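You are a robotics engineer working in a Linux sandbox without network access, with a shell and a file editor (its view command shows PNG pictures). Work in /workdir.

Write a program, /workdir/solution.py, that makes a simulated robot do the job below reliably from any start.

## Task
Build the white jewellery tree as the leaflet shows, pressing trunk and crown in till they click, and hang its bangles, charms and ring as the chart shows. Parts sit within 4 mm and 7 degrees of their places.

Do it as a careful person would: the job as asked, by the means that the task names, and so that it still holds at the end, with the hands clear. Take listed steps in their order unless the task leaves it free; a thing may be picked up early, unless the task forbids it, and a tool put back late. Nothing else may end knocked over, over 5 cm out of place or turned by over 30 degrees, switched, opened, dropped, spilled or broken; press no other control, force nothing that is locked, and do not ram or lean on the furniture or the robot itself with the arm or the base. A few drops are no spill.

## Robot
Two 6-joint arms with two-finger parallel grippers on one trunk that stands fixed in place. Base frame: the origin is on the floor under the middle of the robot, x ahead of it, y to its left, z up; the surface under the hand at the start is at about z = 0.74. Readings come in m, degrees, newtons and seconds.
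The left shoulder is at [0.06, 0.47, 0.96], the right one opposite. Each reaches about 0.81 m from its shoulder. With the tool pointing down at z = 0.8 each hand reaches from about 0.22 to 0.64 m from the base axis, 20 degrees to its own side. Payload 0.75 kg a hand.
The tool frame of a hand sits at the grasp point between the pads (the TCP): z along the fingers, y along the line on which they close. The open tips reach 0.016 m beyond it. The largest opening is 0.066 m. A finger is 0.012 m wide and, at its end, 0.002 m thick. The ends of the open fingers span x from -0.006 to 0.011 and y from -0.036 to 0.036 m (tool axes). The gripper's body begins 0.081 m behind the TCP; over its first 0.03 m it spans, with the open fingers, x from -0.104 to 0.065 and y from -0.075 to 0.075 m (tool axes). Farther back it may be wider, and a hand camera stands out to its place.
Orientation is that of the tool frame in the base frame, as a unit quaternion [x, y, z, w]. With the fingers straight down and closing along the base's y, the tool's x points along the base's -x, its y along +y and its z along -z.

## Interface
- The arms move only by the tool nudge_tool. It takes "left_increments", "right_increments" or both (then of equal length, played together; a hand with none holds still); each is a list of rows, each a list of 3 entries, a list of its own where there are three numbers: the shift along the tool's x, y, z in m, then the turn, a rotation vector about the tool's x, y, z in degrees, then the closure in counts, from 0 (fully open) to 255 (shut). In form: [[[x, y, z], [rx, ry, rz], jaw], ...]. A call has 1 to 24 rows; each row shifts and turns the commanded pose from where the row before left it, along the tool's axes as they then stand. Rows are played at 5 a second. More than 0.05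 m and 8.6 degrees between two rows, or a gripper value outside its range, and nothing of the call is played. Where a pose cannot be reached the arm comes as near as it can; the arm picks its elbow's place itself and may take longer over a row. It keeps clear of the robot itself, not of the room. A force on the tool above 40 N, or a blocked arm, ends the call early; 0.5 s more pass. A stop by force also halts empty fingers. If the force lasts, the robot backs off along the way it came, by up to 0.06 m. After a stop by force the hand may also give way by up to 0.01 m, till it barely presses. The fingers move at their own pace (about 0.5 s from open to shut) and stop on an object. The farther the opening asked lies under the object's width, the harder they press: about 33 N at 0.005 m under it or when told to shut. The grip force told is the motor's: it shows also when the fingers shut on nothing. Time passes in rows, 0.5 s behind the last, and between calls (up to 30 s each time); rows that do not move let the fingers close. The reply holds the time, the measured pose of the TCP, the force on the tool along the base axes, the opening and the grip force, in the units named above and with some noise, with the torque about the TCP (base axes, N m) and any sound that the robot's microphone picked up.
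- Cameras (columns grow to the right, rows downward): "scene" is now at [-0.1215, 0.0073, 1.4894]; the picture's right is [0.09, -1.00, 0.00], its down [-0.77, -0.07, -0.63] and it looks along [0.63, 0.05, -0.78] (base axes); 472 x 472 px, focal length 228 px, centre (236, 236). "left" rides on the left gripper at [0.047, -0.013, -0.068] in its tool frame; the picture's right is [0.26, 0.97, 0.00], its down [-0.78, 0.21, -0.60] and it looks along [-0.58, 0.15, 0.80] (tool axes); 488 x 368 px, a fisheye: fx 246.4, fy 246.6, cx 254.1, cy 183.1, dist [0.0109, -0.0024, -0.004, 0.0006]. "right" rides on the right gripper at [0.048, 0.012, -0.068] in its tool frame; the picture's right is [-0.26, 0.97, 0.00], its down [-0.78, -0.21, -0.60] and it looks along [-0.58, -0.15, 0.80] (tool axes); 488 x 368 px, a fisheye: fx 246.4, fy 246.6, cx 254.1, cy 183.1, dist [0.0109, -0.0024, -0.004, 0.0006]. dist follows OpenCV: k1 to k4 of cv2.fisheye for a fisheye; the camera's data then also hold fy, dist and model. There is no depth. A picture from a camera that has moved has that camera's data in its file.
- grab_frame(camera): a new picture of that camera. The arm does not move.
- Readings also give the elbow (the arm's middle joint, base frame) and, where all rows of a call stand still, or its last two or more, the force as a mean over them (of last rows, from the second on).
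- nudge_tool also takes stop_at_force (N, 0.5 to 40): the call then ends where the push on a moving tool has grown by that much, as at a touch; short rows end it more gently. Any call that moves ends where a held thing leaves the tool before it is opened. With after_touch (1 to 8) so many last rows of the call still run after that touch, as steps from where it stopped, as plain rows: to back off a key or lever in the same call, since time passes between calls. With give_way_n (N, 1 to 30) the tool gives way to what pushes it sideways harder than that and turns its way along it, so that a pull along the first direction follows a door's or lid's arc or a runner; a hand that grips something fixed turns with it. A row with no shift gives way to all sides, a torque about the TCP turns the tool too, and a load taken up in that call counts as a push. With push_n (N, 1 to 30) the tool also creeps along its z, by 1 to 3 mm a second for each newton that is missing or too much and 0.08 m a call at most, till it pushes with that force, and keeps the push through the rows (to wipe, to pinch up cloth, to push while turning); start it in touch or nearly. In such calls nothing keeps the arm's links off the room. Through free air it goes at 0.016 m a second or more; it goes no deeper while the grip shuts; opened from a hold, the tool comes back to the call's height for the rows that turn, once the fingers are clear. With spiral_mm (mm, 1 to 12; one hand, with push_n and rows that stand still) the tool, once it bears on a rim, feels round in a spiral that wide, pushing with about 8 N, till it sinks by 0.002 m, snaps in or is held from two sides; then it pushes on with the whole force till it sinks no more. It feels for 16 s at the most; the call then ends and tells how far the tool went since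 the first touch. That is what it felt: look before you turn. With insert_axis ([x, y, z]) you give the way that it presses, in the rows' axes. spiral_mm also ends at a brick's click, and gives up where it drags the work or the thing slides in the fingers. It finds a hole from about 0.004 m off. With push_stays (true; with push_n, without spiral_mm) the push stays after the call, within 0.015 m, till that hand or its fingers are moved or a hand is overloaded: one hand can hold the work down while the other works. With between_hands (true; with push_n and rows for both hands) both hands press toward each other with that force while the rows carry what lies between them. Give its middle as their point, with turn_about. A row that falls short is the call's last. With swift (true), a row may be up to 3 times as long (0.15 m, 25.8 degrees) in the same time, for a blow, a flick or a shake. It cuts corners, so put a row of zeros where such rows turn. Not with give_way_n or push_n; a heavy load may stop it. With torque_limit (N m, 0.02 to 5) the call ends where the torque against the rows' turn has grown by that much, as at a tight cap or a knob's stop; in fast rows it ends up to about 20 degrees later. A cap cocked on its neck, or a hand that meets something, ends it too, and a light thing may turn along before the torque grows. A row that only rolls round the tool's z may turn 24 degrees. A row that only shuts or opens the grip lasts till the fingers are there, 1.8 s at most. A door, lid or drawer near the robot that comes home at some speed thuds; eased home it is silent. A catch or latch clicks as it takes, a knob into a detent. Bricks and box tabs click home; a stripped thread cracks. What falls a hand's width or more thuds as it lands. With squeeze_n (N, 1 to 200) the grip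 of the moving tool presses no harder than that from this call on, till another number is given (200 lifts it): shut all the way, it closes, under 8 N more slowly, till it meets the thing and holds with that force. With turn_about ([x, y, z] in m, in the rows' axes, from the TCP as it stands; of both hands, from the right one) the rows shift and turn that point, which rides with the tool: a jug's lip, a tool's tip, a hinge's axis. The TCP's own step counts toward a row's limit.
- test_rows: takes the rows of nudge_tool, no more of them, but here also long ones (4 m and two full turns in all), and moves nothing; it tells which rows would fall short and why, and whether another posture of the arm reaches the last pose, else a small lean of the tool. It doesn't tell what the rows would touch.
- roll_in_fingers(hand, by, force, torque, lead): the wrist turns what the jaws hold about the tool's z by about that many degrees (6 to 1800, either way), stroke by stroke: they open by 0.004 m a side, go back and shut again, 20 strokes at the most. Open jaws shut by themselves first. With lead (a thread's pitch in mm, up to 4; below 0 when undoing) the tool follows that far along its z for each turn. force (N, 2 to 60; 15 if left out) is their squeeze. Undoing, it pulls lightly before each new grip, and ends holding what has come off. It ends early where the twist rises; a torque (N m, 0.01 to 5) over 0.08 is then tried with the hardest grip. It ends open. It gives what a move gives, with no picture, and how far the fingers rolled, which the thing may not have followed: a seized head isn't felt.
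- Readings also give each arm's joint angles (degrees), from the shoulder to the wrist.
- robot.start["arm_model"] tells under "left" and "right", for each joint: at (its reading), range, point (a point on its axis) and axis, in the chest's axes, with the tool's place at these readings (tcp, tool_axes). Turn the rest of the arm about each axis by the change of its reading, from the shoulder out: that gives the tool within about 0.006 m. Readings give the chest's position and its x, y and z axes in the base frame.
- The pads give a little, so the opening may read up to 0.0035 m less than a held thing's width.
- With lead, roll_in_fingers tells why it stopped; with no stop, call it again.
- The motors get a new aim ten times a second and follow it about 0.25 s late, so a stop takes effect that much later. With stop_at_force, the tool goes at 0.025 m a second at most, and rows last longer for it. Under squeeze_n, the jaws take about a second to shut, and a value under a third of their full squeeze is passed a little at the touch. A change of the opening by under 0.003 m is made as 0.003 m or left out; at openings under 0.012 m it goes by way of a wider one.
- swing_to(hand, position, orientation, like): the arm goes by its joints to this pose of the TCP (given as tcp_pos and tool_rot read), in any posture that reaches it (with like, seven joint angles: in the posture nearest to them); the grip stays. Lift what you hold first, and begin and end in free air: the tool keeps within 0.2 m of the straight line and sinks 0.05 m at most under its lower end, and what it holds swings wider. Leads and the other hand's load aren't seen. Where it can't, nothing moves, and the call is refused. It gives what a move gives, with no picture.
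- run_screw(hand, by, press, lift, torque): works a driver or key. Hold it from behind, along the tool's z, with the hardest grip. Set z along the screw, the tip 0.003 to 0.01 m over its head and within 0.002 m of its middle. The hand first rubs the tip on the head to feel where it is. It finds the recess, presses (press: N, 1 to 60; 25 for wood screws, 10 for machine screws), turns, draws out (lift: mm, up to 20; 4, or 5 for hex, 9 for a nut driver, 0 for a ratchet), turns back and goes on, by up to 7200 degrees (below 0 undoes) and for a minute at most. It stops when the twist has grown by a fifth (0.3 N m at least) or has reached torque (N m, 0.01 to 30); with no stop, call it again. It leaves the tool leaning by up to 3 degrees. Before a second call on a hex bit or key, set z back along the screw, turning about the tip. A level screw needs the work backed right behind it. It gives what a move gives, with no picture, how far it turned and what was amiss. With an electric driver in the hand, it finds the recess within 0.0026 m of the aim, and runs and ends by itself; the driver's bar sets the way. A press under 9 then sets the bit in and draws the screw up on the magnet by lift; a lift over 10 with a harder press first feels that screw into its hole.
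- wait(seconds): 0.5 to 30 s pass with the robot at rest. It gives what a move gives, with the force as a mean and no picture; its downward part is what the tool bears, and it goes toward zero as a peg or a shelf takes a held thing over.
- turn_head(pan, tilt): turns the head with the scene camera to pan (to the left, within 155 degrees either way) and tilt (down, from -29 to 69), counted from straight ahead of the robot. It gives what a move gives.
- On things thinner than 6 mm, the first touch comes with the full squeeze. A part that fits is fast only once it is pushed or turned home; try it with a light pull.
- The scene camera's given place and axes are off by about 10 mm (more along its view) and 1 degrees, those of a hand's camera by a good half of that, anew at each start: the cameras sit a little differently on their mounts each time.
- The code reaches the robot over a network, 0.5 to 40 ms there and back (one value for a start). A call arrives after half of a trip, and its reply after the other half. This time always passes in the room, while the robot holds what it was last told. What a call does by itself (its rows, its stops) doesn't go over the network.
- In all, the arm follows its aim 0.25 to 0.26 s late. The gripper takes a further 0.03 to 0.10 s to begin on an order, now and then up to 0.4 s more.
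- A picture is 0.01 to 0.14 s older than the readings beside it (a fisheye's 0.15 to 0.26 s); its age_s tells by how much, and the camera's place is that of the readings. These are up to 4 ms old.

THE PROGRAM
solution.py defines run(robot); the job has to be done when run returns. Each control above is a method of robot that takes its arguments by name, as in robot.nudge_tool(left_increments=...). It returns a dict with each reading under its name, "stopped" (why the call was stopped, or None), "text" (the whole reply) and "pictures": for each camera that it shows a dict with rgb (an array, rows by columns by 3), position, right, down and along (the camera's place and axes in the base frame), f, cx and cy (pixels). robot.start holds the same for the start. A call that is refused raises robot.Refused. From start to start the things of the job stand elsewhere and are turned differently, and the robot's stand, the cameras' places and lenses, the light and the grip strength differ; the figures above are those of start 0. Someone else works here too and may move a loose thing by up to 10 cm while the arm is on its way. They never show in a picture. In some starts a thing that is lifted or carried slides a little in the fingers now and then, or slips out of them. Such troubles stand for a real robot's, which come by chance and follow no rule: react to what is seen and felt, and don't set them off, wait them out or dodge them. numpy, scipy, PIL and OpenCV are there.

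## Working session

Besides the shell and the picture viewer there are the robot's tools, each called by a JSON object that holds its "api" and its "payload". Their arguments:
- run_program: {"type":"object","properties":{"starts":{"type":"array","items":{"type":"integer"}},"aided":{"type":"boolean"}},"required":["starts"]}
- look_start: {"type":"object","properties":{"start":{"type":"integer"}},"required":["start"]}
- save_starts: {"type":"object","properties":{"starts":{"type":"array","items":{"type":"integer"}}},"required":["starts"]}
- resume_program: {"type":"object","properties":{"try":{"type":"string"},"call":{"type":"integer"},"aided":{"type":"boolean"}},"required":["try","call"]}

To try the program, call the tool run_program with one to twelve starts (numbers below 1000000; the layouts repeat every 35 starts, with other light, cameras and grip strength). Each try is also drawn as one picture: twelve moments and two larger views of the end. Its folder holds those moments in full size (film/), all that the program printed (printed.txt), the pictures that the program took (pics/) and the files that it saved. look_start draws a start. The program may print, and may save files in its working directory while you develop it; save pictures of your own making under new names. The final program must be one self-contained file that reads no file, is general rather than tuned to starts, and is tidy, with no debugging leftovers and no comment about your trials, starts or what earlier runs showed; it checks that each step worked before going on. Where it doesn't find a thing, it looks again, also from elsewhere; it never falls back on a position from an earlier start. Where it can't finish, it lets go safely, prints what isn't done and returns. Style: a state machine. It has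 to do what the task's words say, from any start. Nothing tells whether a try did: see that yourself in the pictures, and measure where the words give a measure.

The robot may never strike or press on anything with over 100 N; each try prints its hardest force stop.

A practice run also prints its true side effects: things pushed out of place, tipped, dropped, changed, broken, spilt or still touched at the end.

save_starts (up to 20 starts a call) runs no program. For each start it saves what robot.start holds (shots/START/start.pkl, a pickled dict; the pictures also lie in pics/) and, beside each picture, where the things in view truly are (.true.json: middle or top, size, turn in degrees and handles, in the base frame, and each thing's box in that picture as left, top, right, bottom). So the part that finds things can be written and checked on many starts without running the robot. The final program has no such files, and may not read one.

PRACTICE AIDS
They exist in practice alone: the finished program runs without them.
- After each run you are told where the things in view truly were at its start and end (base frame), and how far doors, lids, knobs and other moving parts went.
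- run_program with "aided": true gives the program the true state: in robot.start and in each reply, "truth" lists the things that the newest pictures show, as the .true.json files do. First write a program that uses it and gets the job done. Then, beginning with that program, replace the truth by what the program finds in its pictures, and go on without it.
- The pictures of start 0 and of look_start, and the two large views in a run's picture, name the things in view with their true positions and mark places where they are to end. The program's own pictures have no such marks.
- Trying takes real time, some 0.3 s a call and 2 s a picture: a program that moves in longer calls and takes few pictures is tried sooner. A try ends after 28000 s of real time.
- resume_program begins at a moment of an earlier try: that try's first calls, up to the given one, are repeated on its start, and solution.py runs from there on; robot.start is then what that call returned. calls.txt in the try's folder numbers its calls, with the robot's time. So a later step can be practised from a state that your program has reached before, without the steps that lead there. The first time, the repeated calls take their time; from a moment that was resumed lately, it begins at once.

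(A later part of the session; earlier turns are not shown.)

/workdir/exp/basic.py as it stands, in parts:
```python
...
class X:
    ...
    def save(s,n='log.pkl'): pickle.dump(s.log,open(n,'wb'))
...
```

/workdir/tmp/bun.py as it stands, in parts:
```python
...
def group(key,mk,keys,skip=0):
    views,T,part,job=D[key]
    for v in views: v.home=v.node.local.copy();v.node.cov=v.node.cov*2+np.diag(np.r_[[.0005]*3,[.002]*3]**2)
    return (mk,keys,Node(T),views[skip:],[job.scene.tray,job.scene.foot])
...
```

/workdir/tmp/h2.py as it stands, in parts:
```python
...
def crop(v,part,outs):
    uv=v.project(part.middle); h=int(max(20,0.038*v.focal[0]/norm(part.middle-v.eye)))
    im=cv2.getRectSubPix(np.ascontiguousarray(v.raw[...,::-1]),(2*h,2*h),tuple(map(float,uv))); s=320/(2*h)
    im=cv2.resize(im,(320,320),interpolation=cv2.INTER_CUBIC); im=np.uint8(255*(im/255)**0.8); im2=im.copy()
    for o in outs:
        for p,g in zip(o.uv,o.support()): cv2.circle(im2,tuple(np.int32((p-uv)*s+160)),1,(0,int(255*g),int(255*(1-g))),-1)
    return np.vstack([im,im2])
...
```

{"api": "run_program", "payload": {"starts": [111,118,121,126,128,130,131,134,137,139,252,136]}}

```text
start 111: the program ran to its end; ended at 2286 s after 1419 calls; force stops 0; side effects: none; picture: runs/034_start111/film.png
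truly, at the start (base frame, m): long bough middle [0.341, 0.331, 0.789], turned 90.0 degrees; purple resin bangle middle [0.575, -0.165, 0.783], turned 0.0 degrees; long bough middle [0.388, 0.331, 0.789], turned 90.0 degrees; teal resin bangle middle [0.575, -0.217, 0.783], turned 0.0 degrees; medium bough middle [0.435, 0.322, 0.789], turned 90.0 degrees; red resin bangle middle [0.575, -0.269, 0.783], turned 0.0 degrees; medium bough middle [0.482, 0.322, 0.789], turned 90.0 degrees; yellow resin bangle middle [0.483, -0.165, 0.783], turned 0.0 degrees; short bough middle [0.528, 0.313, 0.79], turned 90.0 degrees; blue resin bangle middle [0.483, -0.217, 0.783], turned 0.0 degrees; short bough middle [0.575, 0.313, 0.79], turned 90.0 degrees; orange resin bangle middle [0.483, -0.269, 0.783], turned 0.0 degrees; heart hoop charm middle [0.393, -0.25, 0.781], turned 0.0 degrees; square hoop charm middle [0.393, -0.295, 0.781], turned 0.0 degrees; ring spur middle [0.405, 0.214, 0.781], turned 129.0 degrees; green resin ring middle [0.371, -0.367, 0.745], turned -152.0 degrees
truly, at the end (base frame, m): long bough middle [0.551, -0.046, 0.869], turned -66.0 degrees; purple resin bangle middle [0.558, -0.059, 0.844], turned 24.0 degrees; long bough middle [0.469, 0.145, 0.869], turned 114.0 degrees; teal resin bangle middle [0.462, 0.157, 0.843], turned 30.0 degrees; medium bough middle [0.467, -0.035, 0.945], turned -116.0 degrees; red resin bangle middle [0.466, -0.039, 0.92], turned -22.0 degrees; medium bough middle [0.553, 0.134, 0.945], turned 64.0 degrees; yellow resin bangle middle [0.554, 0.138, 0.919], turned 151.0 degrees; short bough middle [0.542, -0.029, 1.005], turned -68.0 degrees; blue resin bangle middle [0.542, -0.027, 0.98], turned 21.0 degrees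; short bough middle [0.478, 0.128, 1.005], turned 112.0 degrees; orange resin bangle middle [0.478, 0.128, 0.98], turned 26.0 degrees; heart hoop charm middle [0.486, 0.007, 1.035], turned -30.0 degrees; square hoop charm middle [0.534, 0.091, 1.035], turned 148.0 degrees; ring spur middle [0.455, 0.05, 0.788], turned 90.0 degrees; green resin ring middle [0.455, 0.05, 0.785], turned -83.0 degrees
bring: stopped in row 16 (right hand): the held thing left the tool; the commanded pose is now the measured one
recover: something has fallen
recover: the left arm has fallen short
The tree is built and hung.

start 118: the program ran to its end; ended at 2258 s after 1440 calls; force stops 0; side effects: none; picture: runs/034_start118/film.png
truly, at the start (base frame, m): long bough middle [0.391, 0.231, 0.789], turned 90.0 degrees; purple resin bangle middle [0.625, -0.265, 0.783], turned 0.0 degrees; long bough middle [0.438, 0.231, 0.789], turned 90.0 degrees; teal resin bangle middle [0.625, -0.317, 0.783], turned 0.0 degrees; medium bough middle [0.485, 0.222, 0.789], turned 90.0 degrees; red resin bangle middle [0.625, -0.369, 0.783], turned 0.0 degrees; medium bough middle [0.532, 0.222, 0.789], turned 90.0 degrees; yellow resin bangle middle [0.533, -0.265, 0.783], turned 0.0 degrees; short bough middle [0.578, 0.213, 0.79], turned 90.0 degrees; blue resin bangle middle [0.533, -0.317, 0.783], turned 0.0 degrees; short bough middle [0.625, 0.213, 0.79], turned 90.0 degrees; orange resin bangle middle [0.533, -0.369, 0.783], turned 0.0 degrees; heart hoop charm middle [0.443, -0.35, 0.781], turned 0.0 degrees; square hoop charm middle [0.443, -0.395, 0.781], turned 0.0 degrees; ring spur middle [0.683, 0.151, 0.77], turned 174.0 degrees; green resin ring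 middle [0.632, -0.149, 0.756], turned -97.0 degrees
truly, at the end (base frame, m): long bough middle [0.602, -0.147, 0.869], turned -66.0 degrees; purple resin bangle middle [0.608, -0.159, 0.844], turned 23.0 degrees; long bough middle [0.521, 0.044, 0.869], turned 114.0 degrees; teal resin bangle middle [0.515, 0.057, 0.843], turned 23.0 degrees; medium bough middle [0.518, -0.136, 0.945], turned -116.0 degrees; red resin bangle middle [0.517, -0.141, 0.919], turned -26.0 degrees; medium bough middle [0.605, 0.033, 0.945], turned 64.0 degrees; yellow resin bangle middle [0.605, 0.037, 0.92], turned -11.0 degrees; short bough middle [0.593, -0.13, 1.005], turned -68.0 degrees; blue resin bangle middle [0.592, -0.128, 0.981], turned 19.0 degrees; short bough middle [0.53, 0.027, 1.005], turned 112.0 degrees; orange resin bangle middle [0.53, 0.026, 0.98], turned 22.0 degrees; heart hoop charm middle [0.535, -0.095, 1.035], turned -32.0 degrees; square hoop charm middle [0.587, -0.008, 1.035], turned -31.0 degrees; ring spur middle [0.507, -0.051, 0.788], turned 180.0 degrees; green resin ring middle [0.507, -0.052, 0.785], turned -103.0 degrees
hand_over: the right arm has fallen short
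hang: the square charm has turned too far in the fingers
The tree is built and hung.

start 121: the program ran to its end; ended at 2522 s after 1512 calls; force stops 0; side effects: none; picture: runs/034_start121/film.png
truly, at the start (base frame, m): long bough middle [0.341, 0.281, 0.789], turned 90.0 degrees; purple resin bangle middle [0.575, -0.215, 0.783], turned 0.0 degrees; long bough middle [0.388, 0.281, 0.789], turned 90.0 degrees; teal resin bangle middle [0.575, -0.267, 0.783], turned 0.0 degrees; medium bough middle [0.435, 0.272, 0.789], turned 90.0 degrees; red resin bangle middle [0.575, -0.319, 0.783], turned 0.0 degrees; medium bough middle [0.482, 0.272, 0.789], turned 90.0 degrees; yellow resin bangle middle [0.483, -0.215, 0.783], turned 0.0 degrees; short bough middle [0.528, 0.263, 0.79], turned 90.0 degrees; blue resin bangle middle [0.483, -0.267, 0.783], turned 0.0 degrees; short bough middle [0.575, 0.263, 0.79], turned 90.0 degrees; orange resin bangle middle [0.483, -0.319, 0.783], turned 0.0 degrees; heart hoop charm middle [0.393, -0.3, 0.781], turned 0.0 degrees; square hoop charm middle [0.393, -0.345, 0.781], turned 0.0 degrees; ring spur middle [0.453, 0.151, 0.781], turned 83.0 degrees; green resin ring middle [0.268, -0.11, 0.745], turned 105.0 degrees
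truly, at the end (base frame, m): long bough middle [0.551, -0.095, 0.869], turned -66.0 degrees; purple resin bangle middle [0.558, -0.107, 0.844], turned 23.0 degrees; long bough middle [0.469, 0.095, 0.869], turned 114.0 degrees; teal resin bangle middle [0.462, 0.106, 0.844], turned 23.0 degrees; medium bough middle [0.468, -0.085, 0.945], turned -115.0 degrees; red resin bangle middle [0.467, -0.091, 0.919], turned -25.0 degrees; medium bough middle [0.551, 0.085, 0.945], turned 65.0 degrees; yellow resin bangle middle [0.552, 0.09, 0.92], turned -7.0 degrees; short bough middle [0.543, -0.078, 1.005], turned -67.0 degrees; blue resin bangle middle [0.542, -0.077, 0.98], turned 21.0 degrees; short bough middle [0.477, 0.079, 1.005], turned 113.0 degrees; orange resin bangle middle [0.477, 0.077, 0.98], turned 21.0 degrees; heart hoop charm middle [0.484, -0.043, 1.035], turned 149.0 degrees; square hoop charm middle [0.535, 0.043, 1.035], turned -28.0 degrees; long trunk piece middle [0.51, 0.0, 0.81], turned -90.0 degrees; medium trunk piece middle [0.51, 0.0, 0.893], turned -89.0 degrees
insert: the spur has turned too far in the fingers
The tree is built and hung.

start 126: the program ran to its end; ended at 2281 s after 1408 calls; force stops 0; side effects: none; picture: runs/034_start126/film.png
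truly, at the start (base frame, m): long bough middle [0.391, 0.231, 0.789], turned 90.0 degrees; purple resin bangle middle [0.625, -0.265, 0.783], turned 0.0 degrees; long bough middle [0.438, 0.231, 0.789], turned 90.0 degrees; teal resin bangle middle [0.625, -0.317, 0.783], turned 0.0 degrees; medium bough middle [0.485, 0.222, 0.789], turned 90.0 degrees; red resin bangle middle [0.625, -0.369, 0.783], turned 0.0 degrees; medium bough middle [0.532, 0.222, 0.789], turned 90.0 degrees; yellow resin bangle middle [0.533, -0.265, 0.783], turned 0.0 degrees; short bough middle [0.578, 0.213, 0.79], turned 90.0 degrees; blue resin bangle middle [0.533, -0.317, 0.783], turned 0.0 degrees; short bough middle [0.625, 0.213, 0.79], turned 90.0 degrees; orange resin bangle middle [0.533, -0.369, 0.783], turned 0.0 degrees; heart hoop charm middle [0.443, -0.35, 0.781], turned 0.0 degrees; square hoop charm middle [0.443, -0.395, 0.781], turned 0.0 degrees; ring spur middle [0.532, 0.112, 0.781], turned -123.0 degrees; long trunk piece middle [0.339, 0.078, 0.765], turned -75.0 degrees
truly, at the end (base frame, m): long bough middle [0.601, -0.146, 0.869], turned -66.0 degrees; purple resin bangle middle [0.608, -0.158, 0.844], turned 24.0 degrees; long bough middle [0.519, 0.045, 0.869], turned 114.0 degrees; teal resin bangle middle [0.513, 0.057, 0.843], turned 24.0 degrees; medium bough middle [0.517, -0.134, 0.945], turned -117.0 degrees; red resin bangle middle [0.515, -0.14, 0.92], turned -25.0 degrees; medium bough middle [0.604, 0.034, 0.945], turned 63.0 degrees; yellow resin bangle middle [0.605, 0.039, 0.92], turned 157.0 degrees; short bough middle [0.592, -0.129, 1.005], turned -68.0 degrees; blue resin bangle middle [0.592, -0.128, 0.98], turned 20.0 degrees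; short bough middle [0.528, 0.029, 1.005], turned 112.0 degrees; orange resin bangle middle [0.529, 0.027, 0.98], turned 24.0 degrees; heart hoop charm middle [0.535, -0.092, 1.035], turned -31.0 degrees; square hoop charm middle [0.586, -0.009, 1.035], turned 149.0 degrees; ring spur middle [0.505, -0.05, 0.788], turned -90.0 degrees; green resin ring middle [0.505, -0.051, 0.785], turned 59.0 degrees
The tree is built and hung.

start 128: the program ran to its end; ended at 2140 s after 1366 calls; force stops 0; side effects: none; picture: runs/034_start128/film.png
truly, at the start (base frame, m): long bough middle [0.341, 0.281, 0.789], turned 90.0 degrees; purple resin bangle middle [0.575, -0.215, 0.783], turned 0.0 degrees; long bough middle [0.388, 0.281, 0.789], turned 90.0 degrees; teal resin bangle middle [0.575, -0.267, 0.783], turned 0.0 degrees; medium bough middle [0.435, 0.272, 0.789], turned 90.0 degrees; red resin bangle middle [0.575, -0.319, 0.783], turned 0.0 degrees; medium bough middle [0.482, 0.272, 0.789], turned 90.0 degrees; yellow resin bangle middle [0.483, -0.215, 0.783], turned 0.0 degrees; short bough middle [0.528, 0.263, 0.79], turned 90.0 degrees; blue resin bangle middle [0.483, -0.267, 0.783], turned 0.0 degrees; short bough middle [0.575, 0.263, 0.79], turned 90.0 degrees; orange resin bangle middle [0.483, -0.319, 0.783], turned 0.0 degrees; heart hoop charm middle [0.393, -0.3, 0.781], turned 0.0 degrees; square hoop charm middle [0.393, -0.345, 0.781], turned 0.0 degrees; ring spur middle [0.591, -0.079, 0.781], turned -170.0 degrees; green resin ring middle [0.372, -0.429, 0.745], turned -161.0 degrees
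truly, at the end (base frame, m): long bough middle [0.551, -0.095, 0.869], turned -66.0 degrees; purple resin bangle middle [0.557, -0.108, 0.844], turned 23.0 degrees; long bough middle [0.469, 0.095, 0.869], turned 114.0 degrees; teal resin bangle middle [0.463, 0.107, 0.844], turned 23.0 degrees; medium bough middle [0.467, -0.084, 0.945], turned -116.0 degrees; red resin bangle middle [0.465, -0.089, 0.919], turned -24.0 degrees; medium bough middle [0.553, 0.084, 0.945], turned 64.0 degrees; yellow resin bangle middle [0.553, 0.088, 0.92], turned -4.0 degrees; short bough middle [0.542, -0.079, 1.005], turned -68.0 degrees; blue resin bangle middle [0.542, -0.078, 0.98], turned 20.0 degrees; short bough middle [0.478, 0.079, 1.005], turned 112.0 degrees; orange resin bangle middle [0.479, 0.078, 0.98], turned 24.0 degrees; heart hoop charm middle [0.485, -0.041, 1.035], turned 149.0 degrees; square hoop charm middle [0.535, 0.042, 1.035], turned 149.0 degrees; ring spur middle [0.455, 0.0, 0.788], turned 0.0 degrees; green resin ring middle [0.455, 0.0, 0.785], turned 34.0 degrees
pick: the spur is not where it was
The tree is built and hung.

start 130: the program ran to its end; ended at 2404 s after 1443 calls; force stops 0; side effects: none; picture: runs/034_start130/film.png
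truly, at the start (base frame, m): long bough middle [0.391, 0.331, 0.789], turned 90.0 degrees; purple resin bangle middle [0.625, -0.165, 0.783], turned 0.0 degrees; long bough middle [0.438, 0.331, 0.789], turned 90.0 degrees; teal resin bangle middle [0.625, -0.217, 0.783], turned 0.0 degrees; medium bough middle [0.485, 0.322, 0.789], turned 90.0 degrees; red resin bangle middle [0.625, -0.269, 0.783], turned 0.0 degrees; medium bough middle [0.532, 0.322, 0.789], turned 90.0 degrees; yellow resin bangle middle [0.533, -0.165, 0.783], turned 0.0 degrees; short bough middle [0.578, 0.313, 0.79], turned 90.0 degrees; blue resin bangle middle [0.533, -0.217, 0.783], turned 0.0 degrees; short bough middle [0.625, 0.313, 0.79], turned 90.0 degrees; orange resin bangle middle [0.533, -0.269, 0.783], turned 0.0 degrees; heart hoop charm middle [0.443, -0.25, 0.781], turned 0.0 degrees; square hoop charm middle [0.443, -0.295, 0.781], turned 0.0 degrees; ring spur middle [0.528, 0.226, 0.781], turned -119.0 degrees; green resin ring middle [0.354, -0.296, 0.756], turned -2.0 degrees
truly, at the end (base frame, m): long bough middle [0.602, -0.046, 0.869], turned -66.0 degrees; purple resin bangle middle [0.609, -0.057, 0.844], turned 27.0 degrees; long bough middle [0.519, 0.144, 0.869], turned 114.0 degrees; teal resin bangle middle [0.512, 0.156, 0.844], turned -154.0 degrees; medium bough middle [0.518, -0.035, 0.945], turned -116.0 degrees; red resin bangle middle [0.517, -0.04, 0.92], turned -26.0 degrees; medium bough middle [0.604, 0.133, 0.945], turned 64.0 degrees; yellow resin bangle middle [0.604, 0.137, 0.919], turned 161.0 degrees; short bough middle [0.593, -0.029, 1.005], turned -68.0 degrees; blue resin bangle middle [0.592, -0.027, 0.98], turned 22.0 degrees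; short bough middle [0.529, 0.128, 1.005], turned 112.0 degrees; orange resin bangle middle [0.53, 0.126, 0.98], turned 17.0 degrees; heart hoop charm middle [0.535, 0.008, 1.035], turned -31.0 degrees; square hoop charm middle [0.586, 0.09, 1.035], turned 144.0 degrees; ring spur middle [0.506, 0.049, 0.788], turned 3.0 degrees; green resin ring middle [0.507, 0.05, 0.785], turned -96.0 degrees
The tree is built and hung.

start 131: the program ran to its end; ended at 2890 s after 1660 calls; force stops 0; side effects: none; picture: runs/034_start131/film.png
truly, at the start (base frame, m): long bough middle [0.391, 0.331, 0.789], turned 90.0 degrees; purple resin bangle middle [0.625, -0.165, 0.783], turned 0.0 degrees; long bough middle [0.438, 0.331, 0.789], turned 90.0 degrees; teal resin bangle middle [0.625, -0.217, 0.783], turned 0.0 degrees; medium bough middle [0.485, 0.322, 0.789], turned 90.0 degrees; red resin bangle middle [0.625, -0.269, 0.783], turned 0.0 degrees; medium bough middle [0.532, 0.322, 0.789], turned 90.0 degrees; yellow resin bangle middle [0.533, -0.165, 0.783], turned 0.0 degrees; short bough middle [0.578, 0.313, 0.79], turned 90.0 degrees; blue resin bangle middle [0.533, -0.217, 0.783], turned 0.0 degrees; short bough middle [0.625, 0.313, 0.79], turned 90.0 degrees; orange resin bangle middle [0.533, -0.269, 0.783], turned 0.0 degrees; heart hoop charm middle [0.443, -0.25, 0.781], turned 0.0 degrees; square hoop charm middle [0.443, -0.295, 0.781], turned 0.0 degrees; ring spur middle [0.553, -0.119, 0.781], turned 53.0 degrees; green resin ring middle [0.35, -0.215, 0.756], turned 12.0 degrees
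truly, at the end (base frame, m): long bough middle [0.602, -0.045, 0.869], turned -66.0 degrees; purple resin bangle middle [0.608, -0.056, 0.844], turned 24.0 degrees; long bough middle [0.518, 0.145, 0.869], turned 114.0 degrees; teal resin bangle middle [0.512, 0.157, 0.843], turned -151.0 degrees; medium bough middle [0.518, -0.035, 0.945], turned -116.0 degrees; red resin bangle middle [0.516, -0.04, 0.919], turned -22.0 degrees; medium bough middle [0.602, 0.135, 0.945], turned 64.0 degrees; yellow resin bangle middle [0.603, 0.139, 0.92], turned 161.0 degrees; short bough middle [0.592, -0.029, 1.005], turned -68.0 degrees; blue resin bangle middle [0.592, -0.028, 0.98], turned 22.0 degrees; short bough middle [0.528, 0.129, 1.005], turned 112.0 degrees; orange resin bangle middle [0.528, 0.128, 0.98], turned 18.0 degrees; heart hoop charm middle [0.535, 0.009, 1.035], turned -31.0 degrees; square hoop charm middle [0.585, 0.09, 1.035], turned 147.0 degrees; ring spur middle [0.505, 0.05, 0.788], turned 90.0 degrees; green resin ring middle [0.507, 0.051, 0.785], turned 106.0 degrees
lift: stopped in row 7 (right hand): the held thing left the tool; the commanded pose is now the measured one
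survey: the short trunk is nowhere to be seen
inspect: stopped in row 6 (right hand): the held thing left the tool; the commanded pose is now the measured one
pick: the spur is not where it was
The tree is built and hung.

start 134: the program ran to its end; ended at 2215 s after 1383 calls; force stops 0; side effects: none; picture: runs/034_start134/film.png
truly, at the start (base frame, m): long bough middle [0.341, 0.281, 0.789], turned 90.0 degrees; purple resin bangle middle [0.575, -0.215, 0.783], turned 0.0 degrees; long bough middle [0.388, 0.281, 0.789], turned 90.0 degrees; teal resin bangle middle [0.575, -0.267, 0.783], turned 0.0 degrees; medium bough middle [0.435, 0.272, 0.789], turned 90.0 degrees; red resin bangle middle [0.575, -0.319, 0.783], turned 0.0 degrees; medium bough middle [0.482, 0.272, 0.789], turned 90.0 degrees; yellow resin bangle middle [0.483, -0.215, 0.783], turned 0.0 degrees; short bough middle [0.528, 0.263, 0.79], turned 90.0 degrees; blue resin bangle middle [0.483, -0.267, 0.783], turned 0.0 degrees; short bough middle [0.575, 0.263, 0.79], turned 90.0 degrees; orange resin bangle middle [0.483, -0.319, 0.783], turned 0.0 degrees; heart hoop charm middle [0.393, -0.3, 0.781], turned 0.0 degrees; square hoop charm middle [0.393, -0.345, 0.781], turned 0.0 degrees; ring spur middle [0.64, 0.096, 0.77], turned -22.0 degrees; green resin ring middle [0.338, -0.44, 0.745], turned -165.0 degrees
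truly, at the end (base frame, m): long bough middle [0.552, -0.095, 0.869], turned -66.0 degrees; purple resin bangle middle [0.559, -0.107, 0.844], turned 23.0 degrees; long bough middle [0.469, 0.095, 0.869], turned 114.0 degrees; teal resin bangle middle [0.463, 0.106, 0.844], turned 22.0 degrees; medium bough middle [0.469, -0.085, 0.945], turned -115.0 degrees; red resin bangle middle [0.468, -0.09, 0.919], turned -26.0 degrees; medium bough middle [0.552, 0.085, 0.945], turned 65.0 degrees; yellow resin bangle middle [0.554, 0.09, 0.919], turned -31.0 degrees; short bough middle [0.544, -0.078, 1.005], turned -67.0 degrees; blue resin bangle middle [0.543, -0.076, 0.98], turned 23.0 degrees; short bough middle [0.477, 0.078, 1.005], turned 113.0 degrees; orange resin bangle middle [0.478, 0.077, 0.98], turned 24.0 degrees; heart hoop charm middle [0.487, -0.042, 1.035], turned -30.0 degrees; square hoop charm middle [0.535, 0.043, 1.035], turned 150.0 degrees; ring spur middle [0.456, 0.0, 0.788], turned 89.0 degrees; green resin ring middle [0.457, -0.001, 0.785], turned 160.0 degrees
The tree is built and hung.

start 137: the program ran to its end; ended at 2137 s after 1348 calls; force stops 0; side effects: none; picture: runs/034_start137/film.png
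truly, at the start (base frame, m): long bough middle [0.341, 0.281, 0.789], turned 90.0 degrees; purple resin bangle middle [0.575, -0.215, 0.783], turned 0.0 degrees; long bough middle [0.388, 0.281, 0.789], turned 90.0 degrees; teal resin bangle middle [0.575, -0.267, 0.783], turned 0.0 degrees; medium bough middle [0.435, 0.272, 0.789], turned 90.0 degrees; red resin bangle middle [0.575, -0.319, 0.783], turned 0.0 degrees; medium bough middle [0.482, 0.272, 0.789], turned 90.0 degrees; yellow resin bangle middle [0.483, -0.215, 0.783], turned 0.0 degrees; short bough middle [0.528, 0.263, 0.79], turned 90.0 degrees; blue resin bangle middle [0.483, -0.267, 0.783], turned 0.0 degrees; short bough middle [0.575, 0.263, 0.79], turned 90.0 degrees; orange resin bangle middle [0.483, -0.319, 0.783], turned 0.0 degrees; heart hoop charm middle [0.393, -0.3, 0.781], turned 0.0 degrees; square hoop charm middle [0.393, -0.345, 0.781], turned 0.0 degrees; ring spur middle [0.666, -0.081, 0.77], turned 42.0 degrees; green resin ring middle [0.324, -0.406, 0.745], turned -76.0 degrees
truly, at the end (base frame, m): long bough middle [0.553, -0.094, 0.869], turned -65.0 degrees; purple resin bangle middle [0.561, -0.106, 0.843], turned 26.0 degrees; long bough middle [0.467, 0.095, 0.869], turned 115.0 degrees; teal resin bangle middle [0.461, 0.107, 0.844], turned 24.0 degrees; medium bough middle [0.47, -0.085, 0.945], turned -115.0 degrees; red resin bangle middle [0.469, -0.091, 0.919], turned -25.0 degrees; medium bough middle [0.551, 0.085, 0.945], turned 65.0 degrees; yellow resin bangle middle [0.551, 0.088, 0.92], turned -8.0 degrees; short bough middle [0.544, -0.078, 1.005], turned -67.0 degrees; blue resin bangle middle [0.544, -0.076, 0.98], turned 23.0 degrees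; short bough middle [0.477, 0.078, 1.005], turned 113.0 degrees; orange resin bangle middle [0.478, 0.077, 0.98], turned 26.0 degrees; heart hoop charm middle [0.485, -0.043, 1.035], turned 149.0 degrees; square hoop charm middle [0.536, 0.043, 1.035], turned 146.0 degrees; ring spur middle [0.455, 0.0, 0.788], turned 89.0 degrees; green resin ring middle [0.454, -0.001, 0.785], turned 33.0 degrees
The tree is built and hung.

start 139: the program ran to its end; ended at 2082 s after 1313 calls; force stops 0; side effects: none; picture: runs/034_start139/film.png
truly, at the start (base frame, m): long bough middle [0.341, 0.181, 0.789], turned 90.0 degrees; purple resin bangle middle [0.575, -0.315, 0.783], turned 0.0 degrees; long bough middle [0.388, 0.181, 0.789], turned 90.0 degrees; teal resin bangle middle [0.575, -0.367, 0.783], turned 0.0 degrees; medium bough middle [0.435, 0.172, 0.789], turned 90.0 degrees; red resin bangle middle [0.575, -0.419, 0.783], turned 0.0 degrees; medium bough middle [0.482, 0.172, 0.789], turned 90.0 degrees; yellow resin bangle middle [0.483, -0.315, 0.783], turned 0.0 degrees; short bough middle [0.528, 0.163, 0.79], turned 90.0 degrees; blue resin bangle middle [0.483, -0.367, 0.783], turned 0.0 degrees; short bough middle [0.575, 0.163, 0.79], turned 90.0 degrees; orange resin bangle middle [0.483, -0.419, 0.783], turned 0.0 degrees; heart hoop charm middle [0.393, -0.4, 0.781], turned 0.0 degrees; square hoop charm middle [0.393, -0.445, 0.781], turned 0.0 degrees; ring spur middle [0.605, -0.043, 0.781], turned 59.0 degrees; green resin ring middle [0.265, -0.181, 0.745], turned -82.0 degrees
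truly, at the end (base frame, m): long bough middle [0.551, -0.196, 0.869], turned -66.0 degrees; purple resin bangle middle [0.557, -0.209, 0.843], turned 23.0 degrees; long bough middle [0.47, -0.005, 0.869], turned 114.0 degrees; teal resin bangle middle [0.463, 0.007, 0.843], turned 20.0 degrees; medium bough middle [0.468, -0.185, 0.945], turned -116.0 degrees; red resin bangle middle [0.466, -0.192, 0.919], turned -26.0 degrees; medium bough middle [0.552, -0.015, 0.945], turned 64.0 degrees; yellow resin bangle middle [0.553, -0.012, 0.92], turned -9.0 degrees; short bough middle [0.543, -0.179, 1.005], turned -67.0 degrees; blue resin bangle middle [0.543, -0.179, 0.98], turned 23.0 degrees; short bough middle [0.478, -0.022, 1.005], turned 113.0 degrees; orange resin bangle middle [0.479, -0.023, 0.98], turned 24.0 degrees; heart hoop charm middle [0.485, -0.142, 1.035], turned 150.0 degrees; square hoop charm middle [0.535, -0.057, 1.035], turned -34.0 degrees; ring spur middle [0.455, -0.1, 0.788], turned 180.0 degrees; green resin ring middle [0.455, -0.1, 0.785], turned 15.0 degrees
The tree is built and hung.

start 252: the program ran to its end; ended at 2398 s after 1474 calls; force stops 0; side effects: none; picture: runs/034_start252/film.png
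truly, at the start (base frame, m): long bough middle [0.391, 0.281, 0.789], turned 90.0 degrees; purple resin bangle middle [0.625, -0.215, 0.783], turned 0.0 degrees; long bough middle [0.438, 0.281, 0.789], turned 90.0 degrees; teal resin bangle middle [0.625, -0.267, 0.783], turned 0.0 degrees; medium bough middle [0.485, 0.272, 0.789], turned 90.0 degrees; red resin bangle middle [0.625, -0.319, 0.783], turned 0.0 degrees; medium bough middle [0.532, 0.272, 0.789], turned 90.0 degrees; yellow resin bangle middle [0.533, -0.215, 0.783], turned 0.0 degrees; short bough middle [0.578, 0.263, 0.79], turned 90.0 degrees; blue resin bangle middle [0.533, -0.267, 0.783], turned 0.0 degrees; short bough middle [0.625, 0.263, 0.79], turned 90.0 degrees; orange resin bangle middle [0.533, -0.319, 0.783], turned 0.0 degrees; ring spur middle [0.45, -0.07, 0.781], turned -6.0 degrees; green resin ring middle [0.322, -0.076, 0.745], turned -14.0 degrees; long trunk piece middle [0.658, 0.23, 0.768], turned 155.0 degrees; medium trunk piece middle [0.345, 0.014, 0.763], turned 84.0 degrees
truly, at the end (base frame, m): long bough middle [0.604, -0.094, 0.869], turned -65.0 degrees; purple resin bangle middle [0.611, -0.105, 0.843], turned 26.0 degrees; long bough middle [0.519, 0.096, 0.869], turned 115.0 degrees; teal resin bangle middle [0.512, 0.108, 0.844], turned 24.0 degrees; medium bough middle [0.52, -0.084, 0.945], turned -115.0 degrees; red resin bangle middle [0.52, -0.089, 0.919], turned -25.0 degrees; medium bough middle [0.603, 0.086, 0.945], turned 65.0 degrees; yellow resin bangle middle [0.605, 0.094, 0.919], turned -32.0 degrees; short bough middle [0.596, -0.077, 1.005], turned -66.0 degrees; blue resin bangle middle [0.595, -0.076, 0.98], turned 23.0 degrees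; short bough middle [0.527, 0.079, 1.005], turned 114.0 degrees; orange resin bangle middle [0.527, 0.08, 0.98], turned 26.0 degrees; heart hoop charm middle [0.536, -0.043, 1.035], turned -30.0 degrees; square hoop charm middle [0.586, 0.044, 1.035], turned -30.0 degrees; ring spur middle [0.506, 0.0, 0.788], turned -89.0 degrees; green resin ring middle [0.507, 0.0, 0.785], turned 40.0 degrees
The tree is built and hung.

start 136: the program ran to its end; ended at 2475 s after 1531 calls; force stops 0; side effects: none; picture: runs/034_start136/film.png
truly, at the start (base frame, m): long bough middle [0.341, 0.281, 0.789], turned 90.0 degrees; purple resin bangle middle [0.575, -0.215, 0.783], turned 0.0 degrees; long bough middle [0.388, 0.281, 0.789], turned 90.0 degrees; teal resin bangle middle [0.575, -0.267, 0.783], turned 0.0 degrees; medium bough middle [0.435, 0.272, 0.789], turned 90.0 degrees; red resin bangle middle [0.575, -0.319, 0.783], turned 0.0 degrees; medium bough middle [0.482, 0.272, 0.789], turned 90.0 degrees; yellow resin bangle middle [0.483, -0.215, 0.783], turned 0.0 degrees; short bough middle [0.528, 0.263, 0.79], turned 90.0 degrees; blue resin bangle middle [0.483, -0.267, 0.783], turned 0.0 degrees; short bough middle [0.575, 0.263, 0.79], turned 90.0 degrees; orange resin bangle middle [0.483, -0.319, 0.783], turned 0.0 degrees; heart hoop charm middle [0.393, -0.3, 0.781], turned 0.0 degrees; square hoop charm middle [0.393, -0.345, 0.781], turned 0.0 degrees; ring spur middle [0.297, 0.26, 0.781], turned 159.0 degrees; green resin ring middle [0.269, -0.1, 0.745], turned 101.0 degrees
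truly, at the end (base frame, m): long bough middle [0.553, -0.095, 0.869], turned -66.0 degrees; purple resin bangle middle [0.559, -0.108, 0.844], turned 27.0 degrees; long bough middle [0.469, 0.095, 0.869], turned 114.0 degrees; teal resin bangle middle [0.462, 0.107, 0.843], turned 21.0 degrees; medium bough middle [0.471, -0.086, 0.945], turned -114.0 degrees; red resin bangle middle [0.47, -0.092, 0.919], turned -25.0 degrees; medium bough middle [0.551, 0.085, 0.945], turned 66.0 degrees; yellow resin bangle middle [0.551, 0.088, 0.92], turned -8.0 degrees; short bough middle [0.545, -0.078, 1.005], turned -66.0 degrees; blue resin bangle middle [0.544, -0.076, 0.98], turned 25.0 degrees; short bough middle [0.476, 0.077, 1.005], turned 114.0 degrees; orange resin bangle middle [0.476, 0.077, 0.98], turned 23.0 degrees; heart hoop charm middle [0.487, -0.043, 1.035], turned 150.0 degrees; square hoop charm middle [0.534, 0.041, 1.035], turned -30.0 degrees; ring spur middle [0.456, 0.0, 0.788], turned -93.0 degrees; green resin ring middle [0.456, 0.0, 0.785], turned -56.0 degrees
insert: the long right bough has turned too far in the fingers
draw: the short left bough does not come out
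lift: stopped in row 6 (right hand): the held thing left the tool; the commanded pose is now the measured one
The tree is built and hung.
```

```bash
cd /workdir && cmp solution.py tmp/final_034.py && echo same && ls runs/034_start121 && tail -30 runs/034_start121/printed.txt
```

```text
same
calls.txt
film
film.png
pics
printed.txt
solution.py
insert: the spur has turned too far in the fingers
The tree is built and hung.
```

View /workdir/runs/034_start121/film.png

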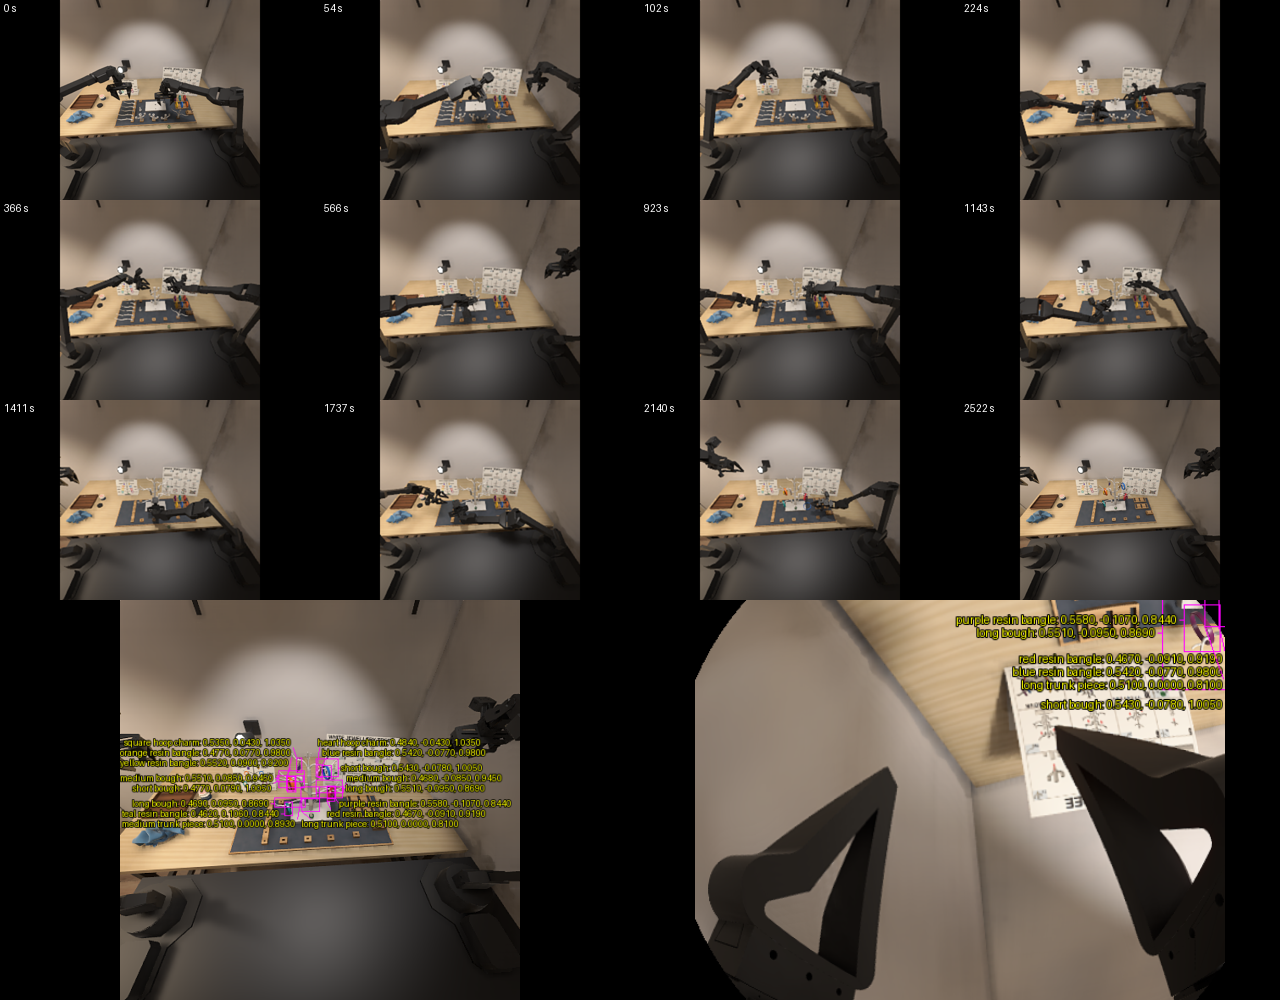

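```bash
cd /workdir && ls runs/034_start121/film; ls runs/034_start121/pics | tail -30; tail -15 runs/034_start121/calls.txt | cut -c1-200
```

```text
00_0s.png
01_54s.png
02_102s.png
03_224s.png
04_366s.png
05_566s.png
06_923s.png
07_1143s.png
08_1411s.png
09_1737s.png
10_2140s.png
11_2522s.png
957_right.json
957_right.png
959_left.json
959_left.png
960_right.json
960_right.png
962_left.json
962_left.png
963_right.json
963_right.png
965_left.json
965_left.png
966_right.json
966_right.png
968_left.json
968_left.png
969_right.json
969_right.png
976_left.json
976_left.png
977_right.json
977_right.png
979_right.json
979_right.png
981_right.json
981_right.png
995_left.json
995_left.png
996_right.json
996_right.png
1498 2485.4 s nudge_tool
1499 2485.4 s grab_frame
1500 2491.1 s nudge_tool
1501 2495.8 s nudge_tool
1502 2497.2 s nudge_tool
1503 2497.2 s grab_frame
1504 2502.1 s nudge_tool
1505 2502.1 s grab_frame
1506 2504.2 s nudge_tool
1507 2504.2 s grab_frame
1508 2509.5 s nudge_tool
1509 2510.5 s swing_to
1510 2514.8 s nudge_tool
1511 2520.1 s nudge_tool
1512 2521.7 s nudge_tool
```

```bash
cd /workdir && python3 - <<'E'
import glob,os,re
from PIL import Image, ImageDraw
fs=sorted(glob.glob('runs/034_start121/pics/*.png'),key=lambda f:int(re.match(r'(\d+)',os.path.basename(f)).group(1)))
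print(len(fs)); print([os.path.basename(f) for f in fs[-24:]])
sel=fs[-12:]
W,H=488,368
im=Image.new('RGB',(W*4,H*3))
for i,f in enumerate(sel):
    p=Image.open(f).convert('RGB').resize((W,H))
    ImageDraw.Draw(p).text((4,4),os.path.basename(f),fill=(255,255,0))
    im.paste(p,((i%4)*W,(i//4)*H))
im.save('tmp/chk121.png')
p=Image.open('runs/034_start121/film/11_2522s.png'); print(p.size)
w,h=p.size
p.crop((int(w*.35),int(h*.3),int(w*.65),int(h*.6))).resize((900,900),Image.LANCZOS).save('tmp/chk121b.png')
E
```

```text
526
['1506_left.png', '1507_right.png', '1510_right.png', '1512_right.png', '1526_left.png', '1527_right.png', '1532_left.png', '1533_right.png', '1534_left.png', '1535_right.png', '1537_left.png', '1538_right.png', '1540_left.png', '1541_right.png', '1543_left.png', '1544_right.png', '1554_left.png', '1555_right.png', '1557_left.png', '1561_left.png', '1565_left.png', '1569_right.png', '1572_right.png', '1574_right.png']
(640, 400)
```

View /workdir/tmp/chk121.png

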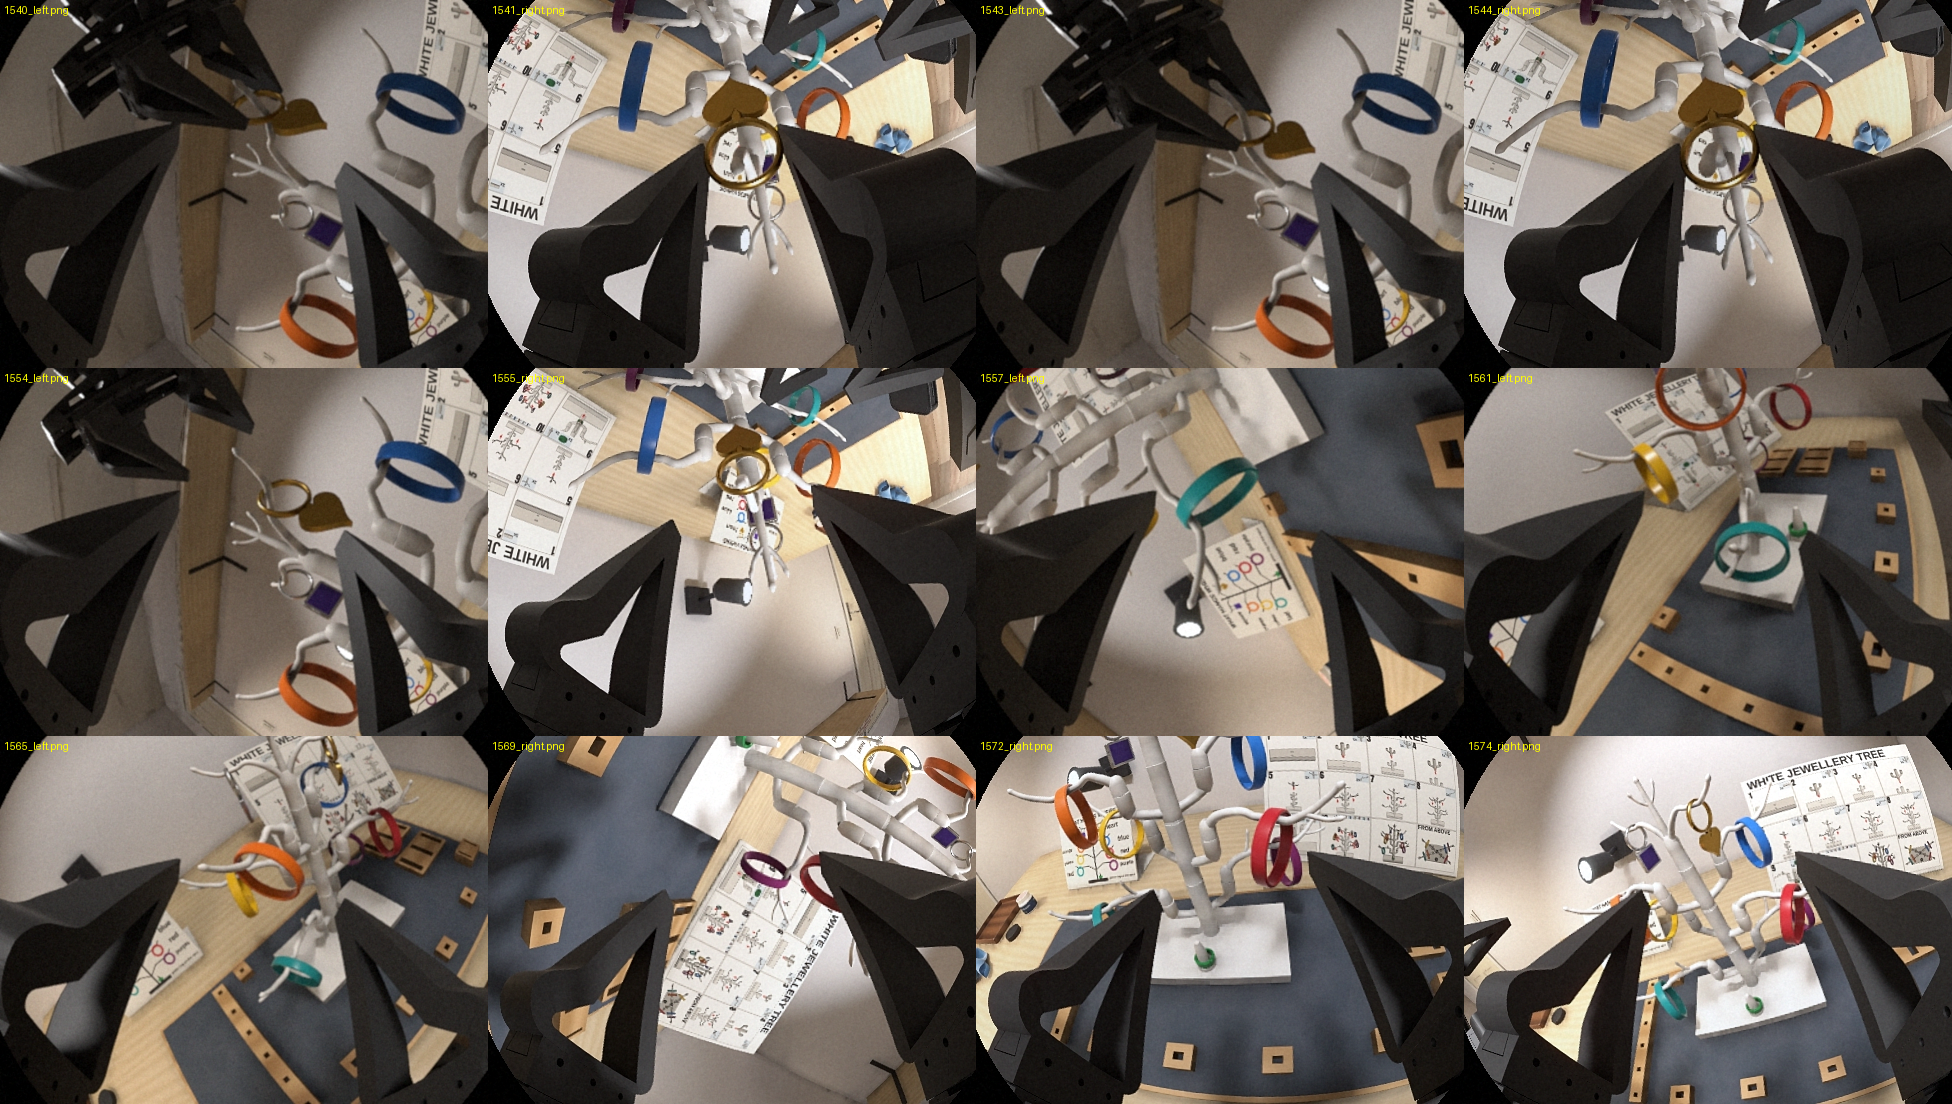

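View /workdir/tmp/chk121b.png

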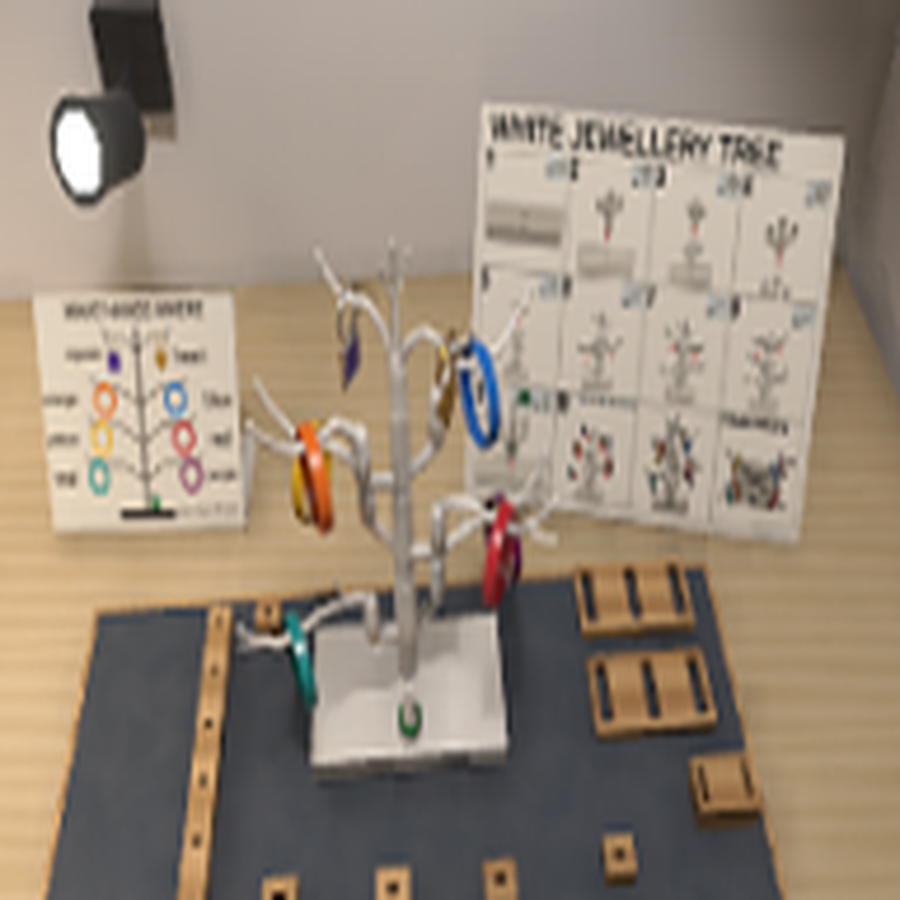

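```bash
cd /workdir && python3 -m py_compile solution.py && echo compiles; grep -nE "^(import|from) " solution.py; grep -nE "\bopen\(|imread|imwrite|\.save\(|np\.load|pickle|truth|TODO|debug" solution.py | head; for d in runs/034_start*; do [ -d $d ] || continue; cmp -s $d/solution.py solution.py && s=same || s=DIFF; echo "== $d $s"; cat $d/printed.txt; done
```

```text
compiles
11:import enum
12:import functools
13:import itertools
14:import math
16:import cv2
17:import numpy as np
18:from scipy import ndimage
19:from scipy.spatial import ConvexHull, cKDTree
20:from scipy.spatial.transform import Rotation
== runs/034_start111 same
bring: stopped in row 16 (right hand): the held thing left the tool; the commanded pose is now the measured one
recover: something has fallen
recover: the left arm has fallen short
The tree is built and hung.
== runs/034_start118 same
hand_over: the right arm has fallen short
hang: the square charm has turned too far in the fingers
The tree is built and hung.
== runs/034_start121 same
insert: the spur has turned too far in the fingers
The tree is built and hung.
== runs/034_start126 same
The tree is built and hung.
== runs/034_start128 same
pick: the spur is not where it was
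The tree is built and hung.
== runs/034_start130 same
The tree is built and hung.
== runs/034_start131 same
lift: stopped in row 7 (right hand): the held thing left the tool; the commanded pose is now the measured one
survey: the short trunk is nowhere to be seen
inspect: stopped in row 6 (right hand): the held thing left the tool; the commanded pose is now the measured one
pick: the spur is not where it was
The tree is built and hung.
== runs/034_start134 same
The tree is built and hung.
== runs/034_start136 same
insert: the long right bough has turned too far in the fingers
draw: the short left bough does not come out
lift: stopped in row 6 (right hand): the held thing left the tool; the commanded pose is now the measured one
The tree is built and hung.
== runs/034_start137 same
The tree is built and hung.
== runs/034_start139 same
The tree is built and hung.
== runs/034_start252 same
The tree is built and hung.
```

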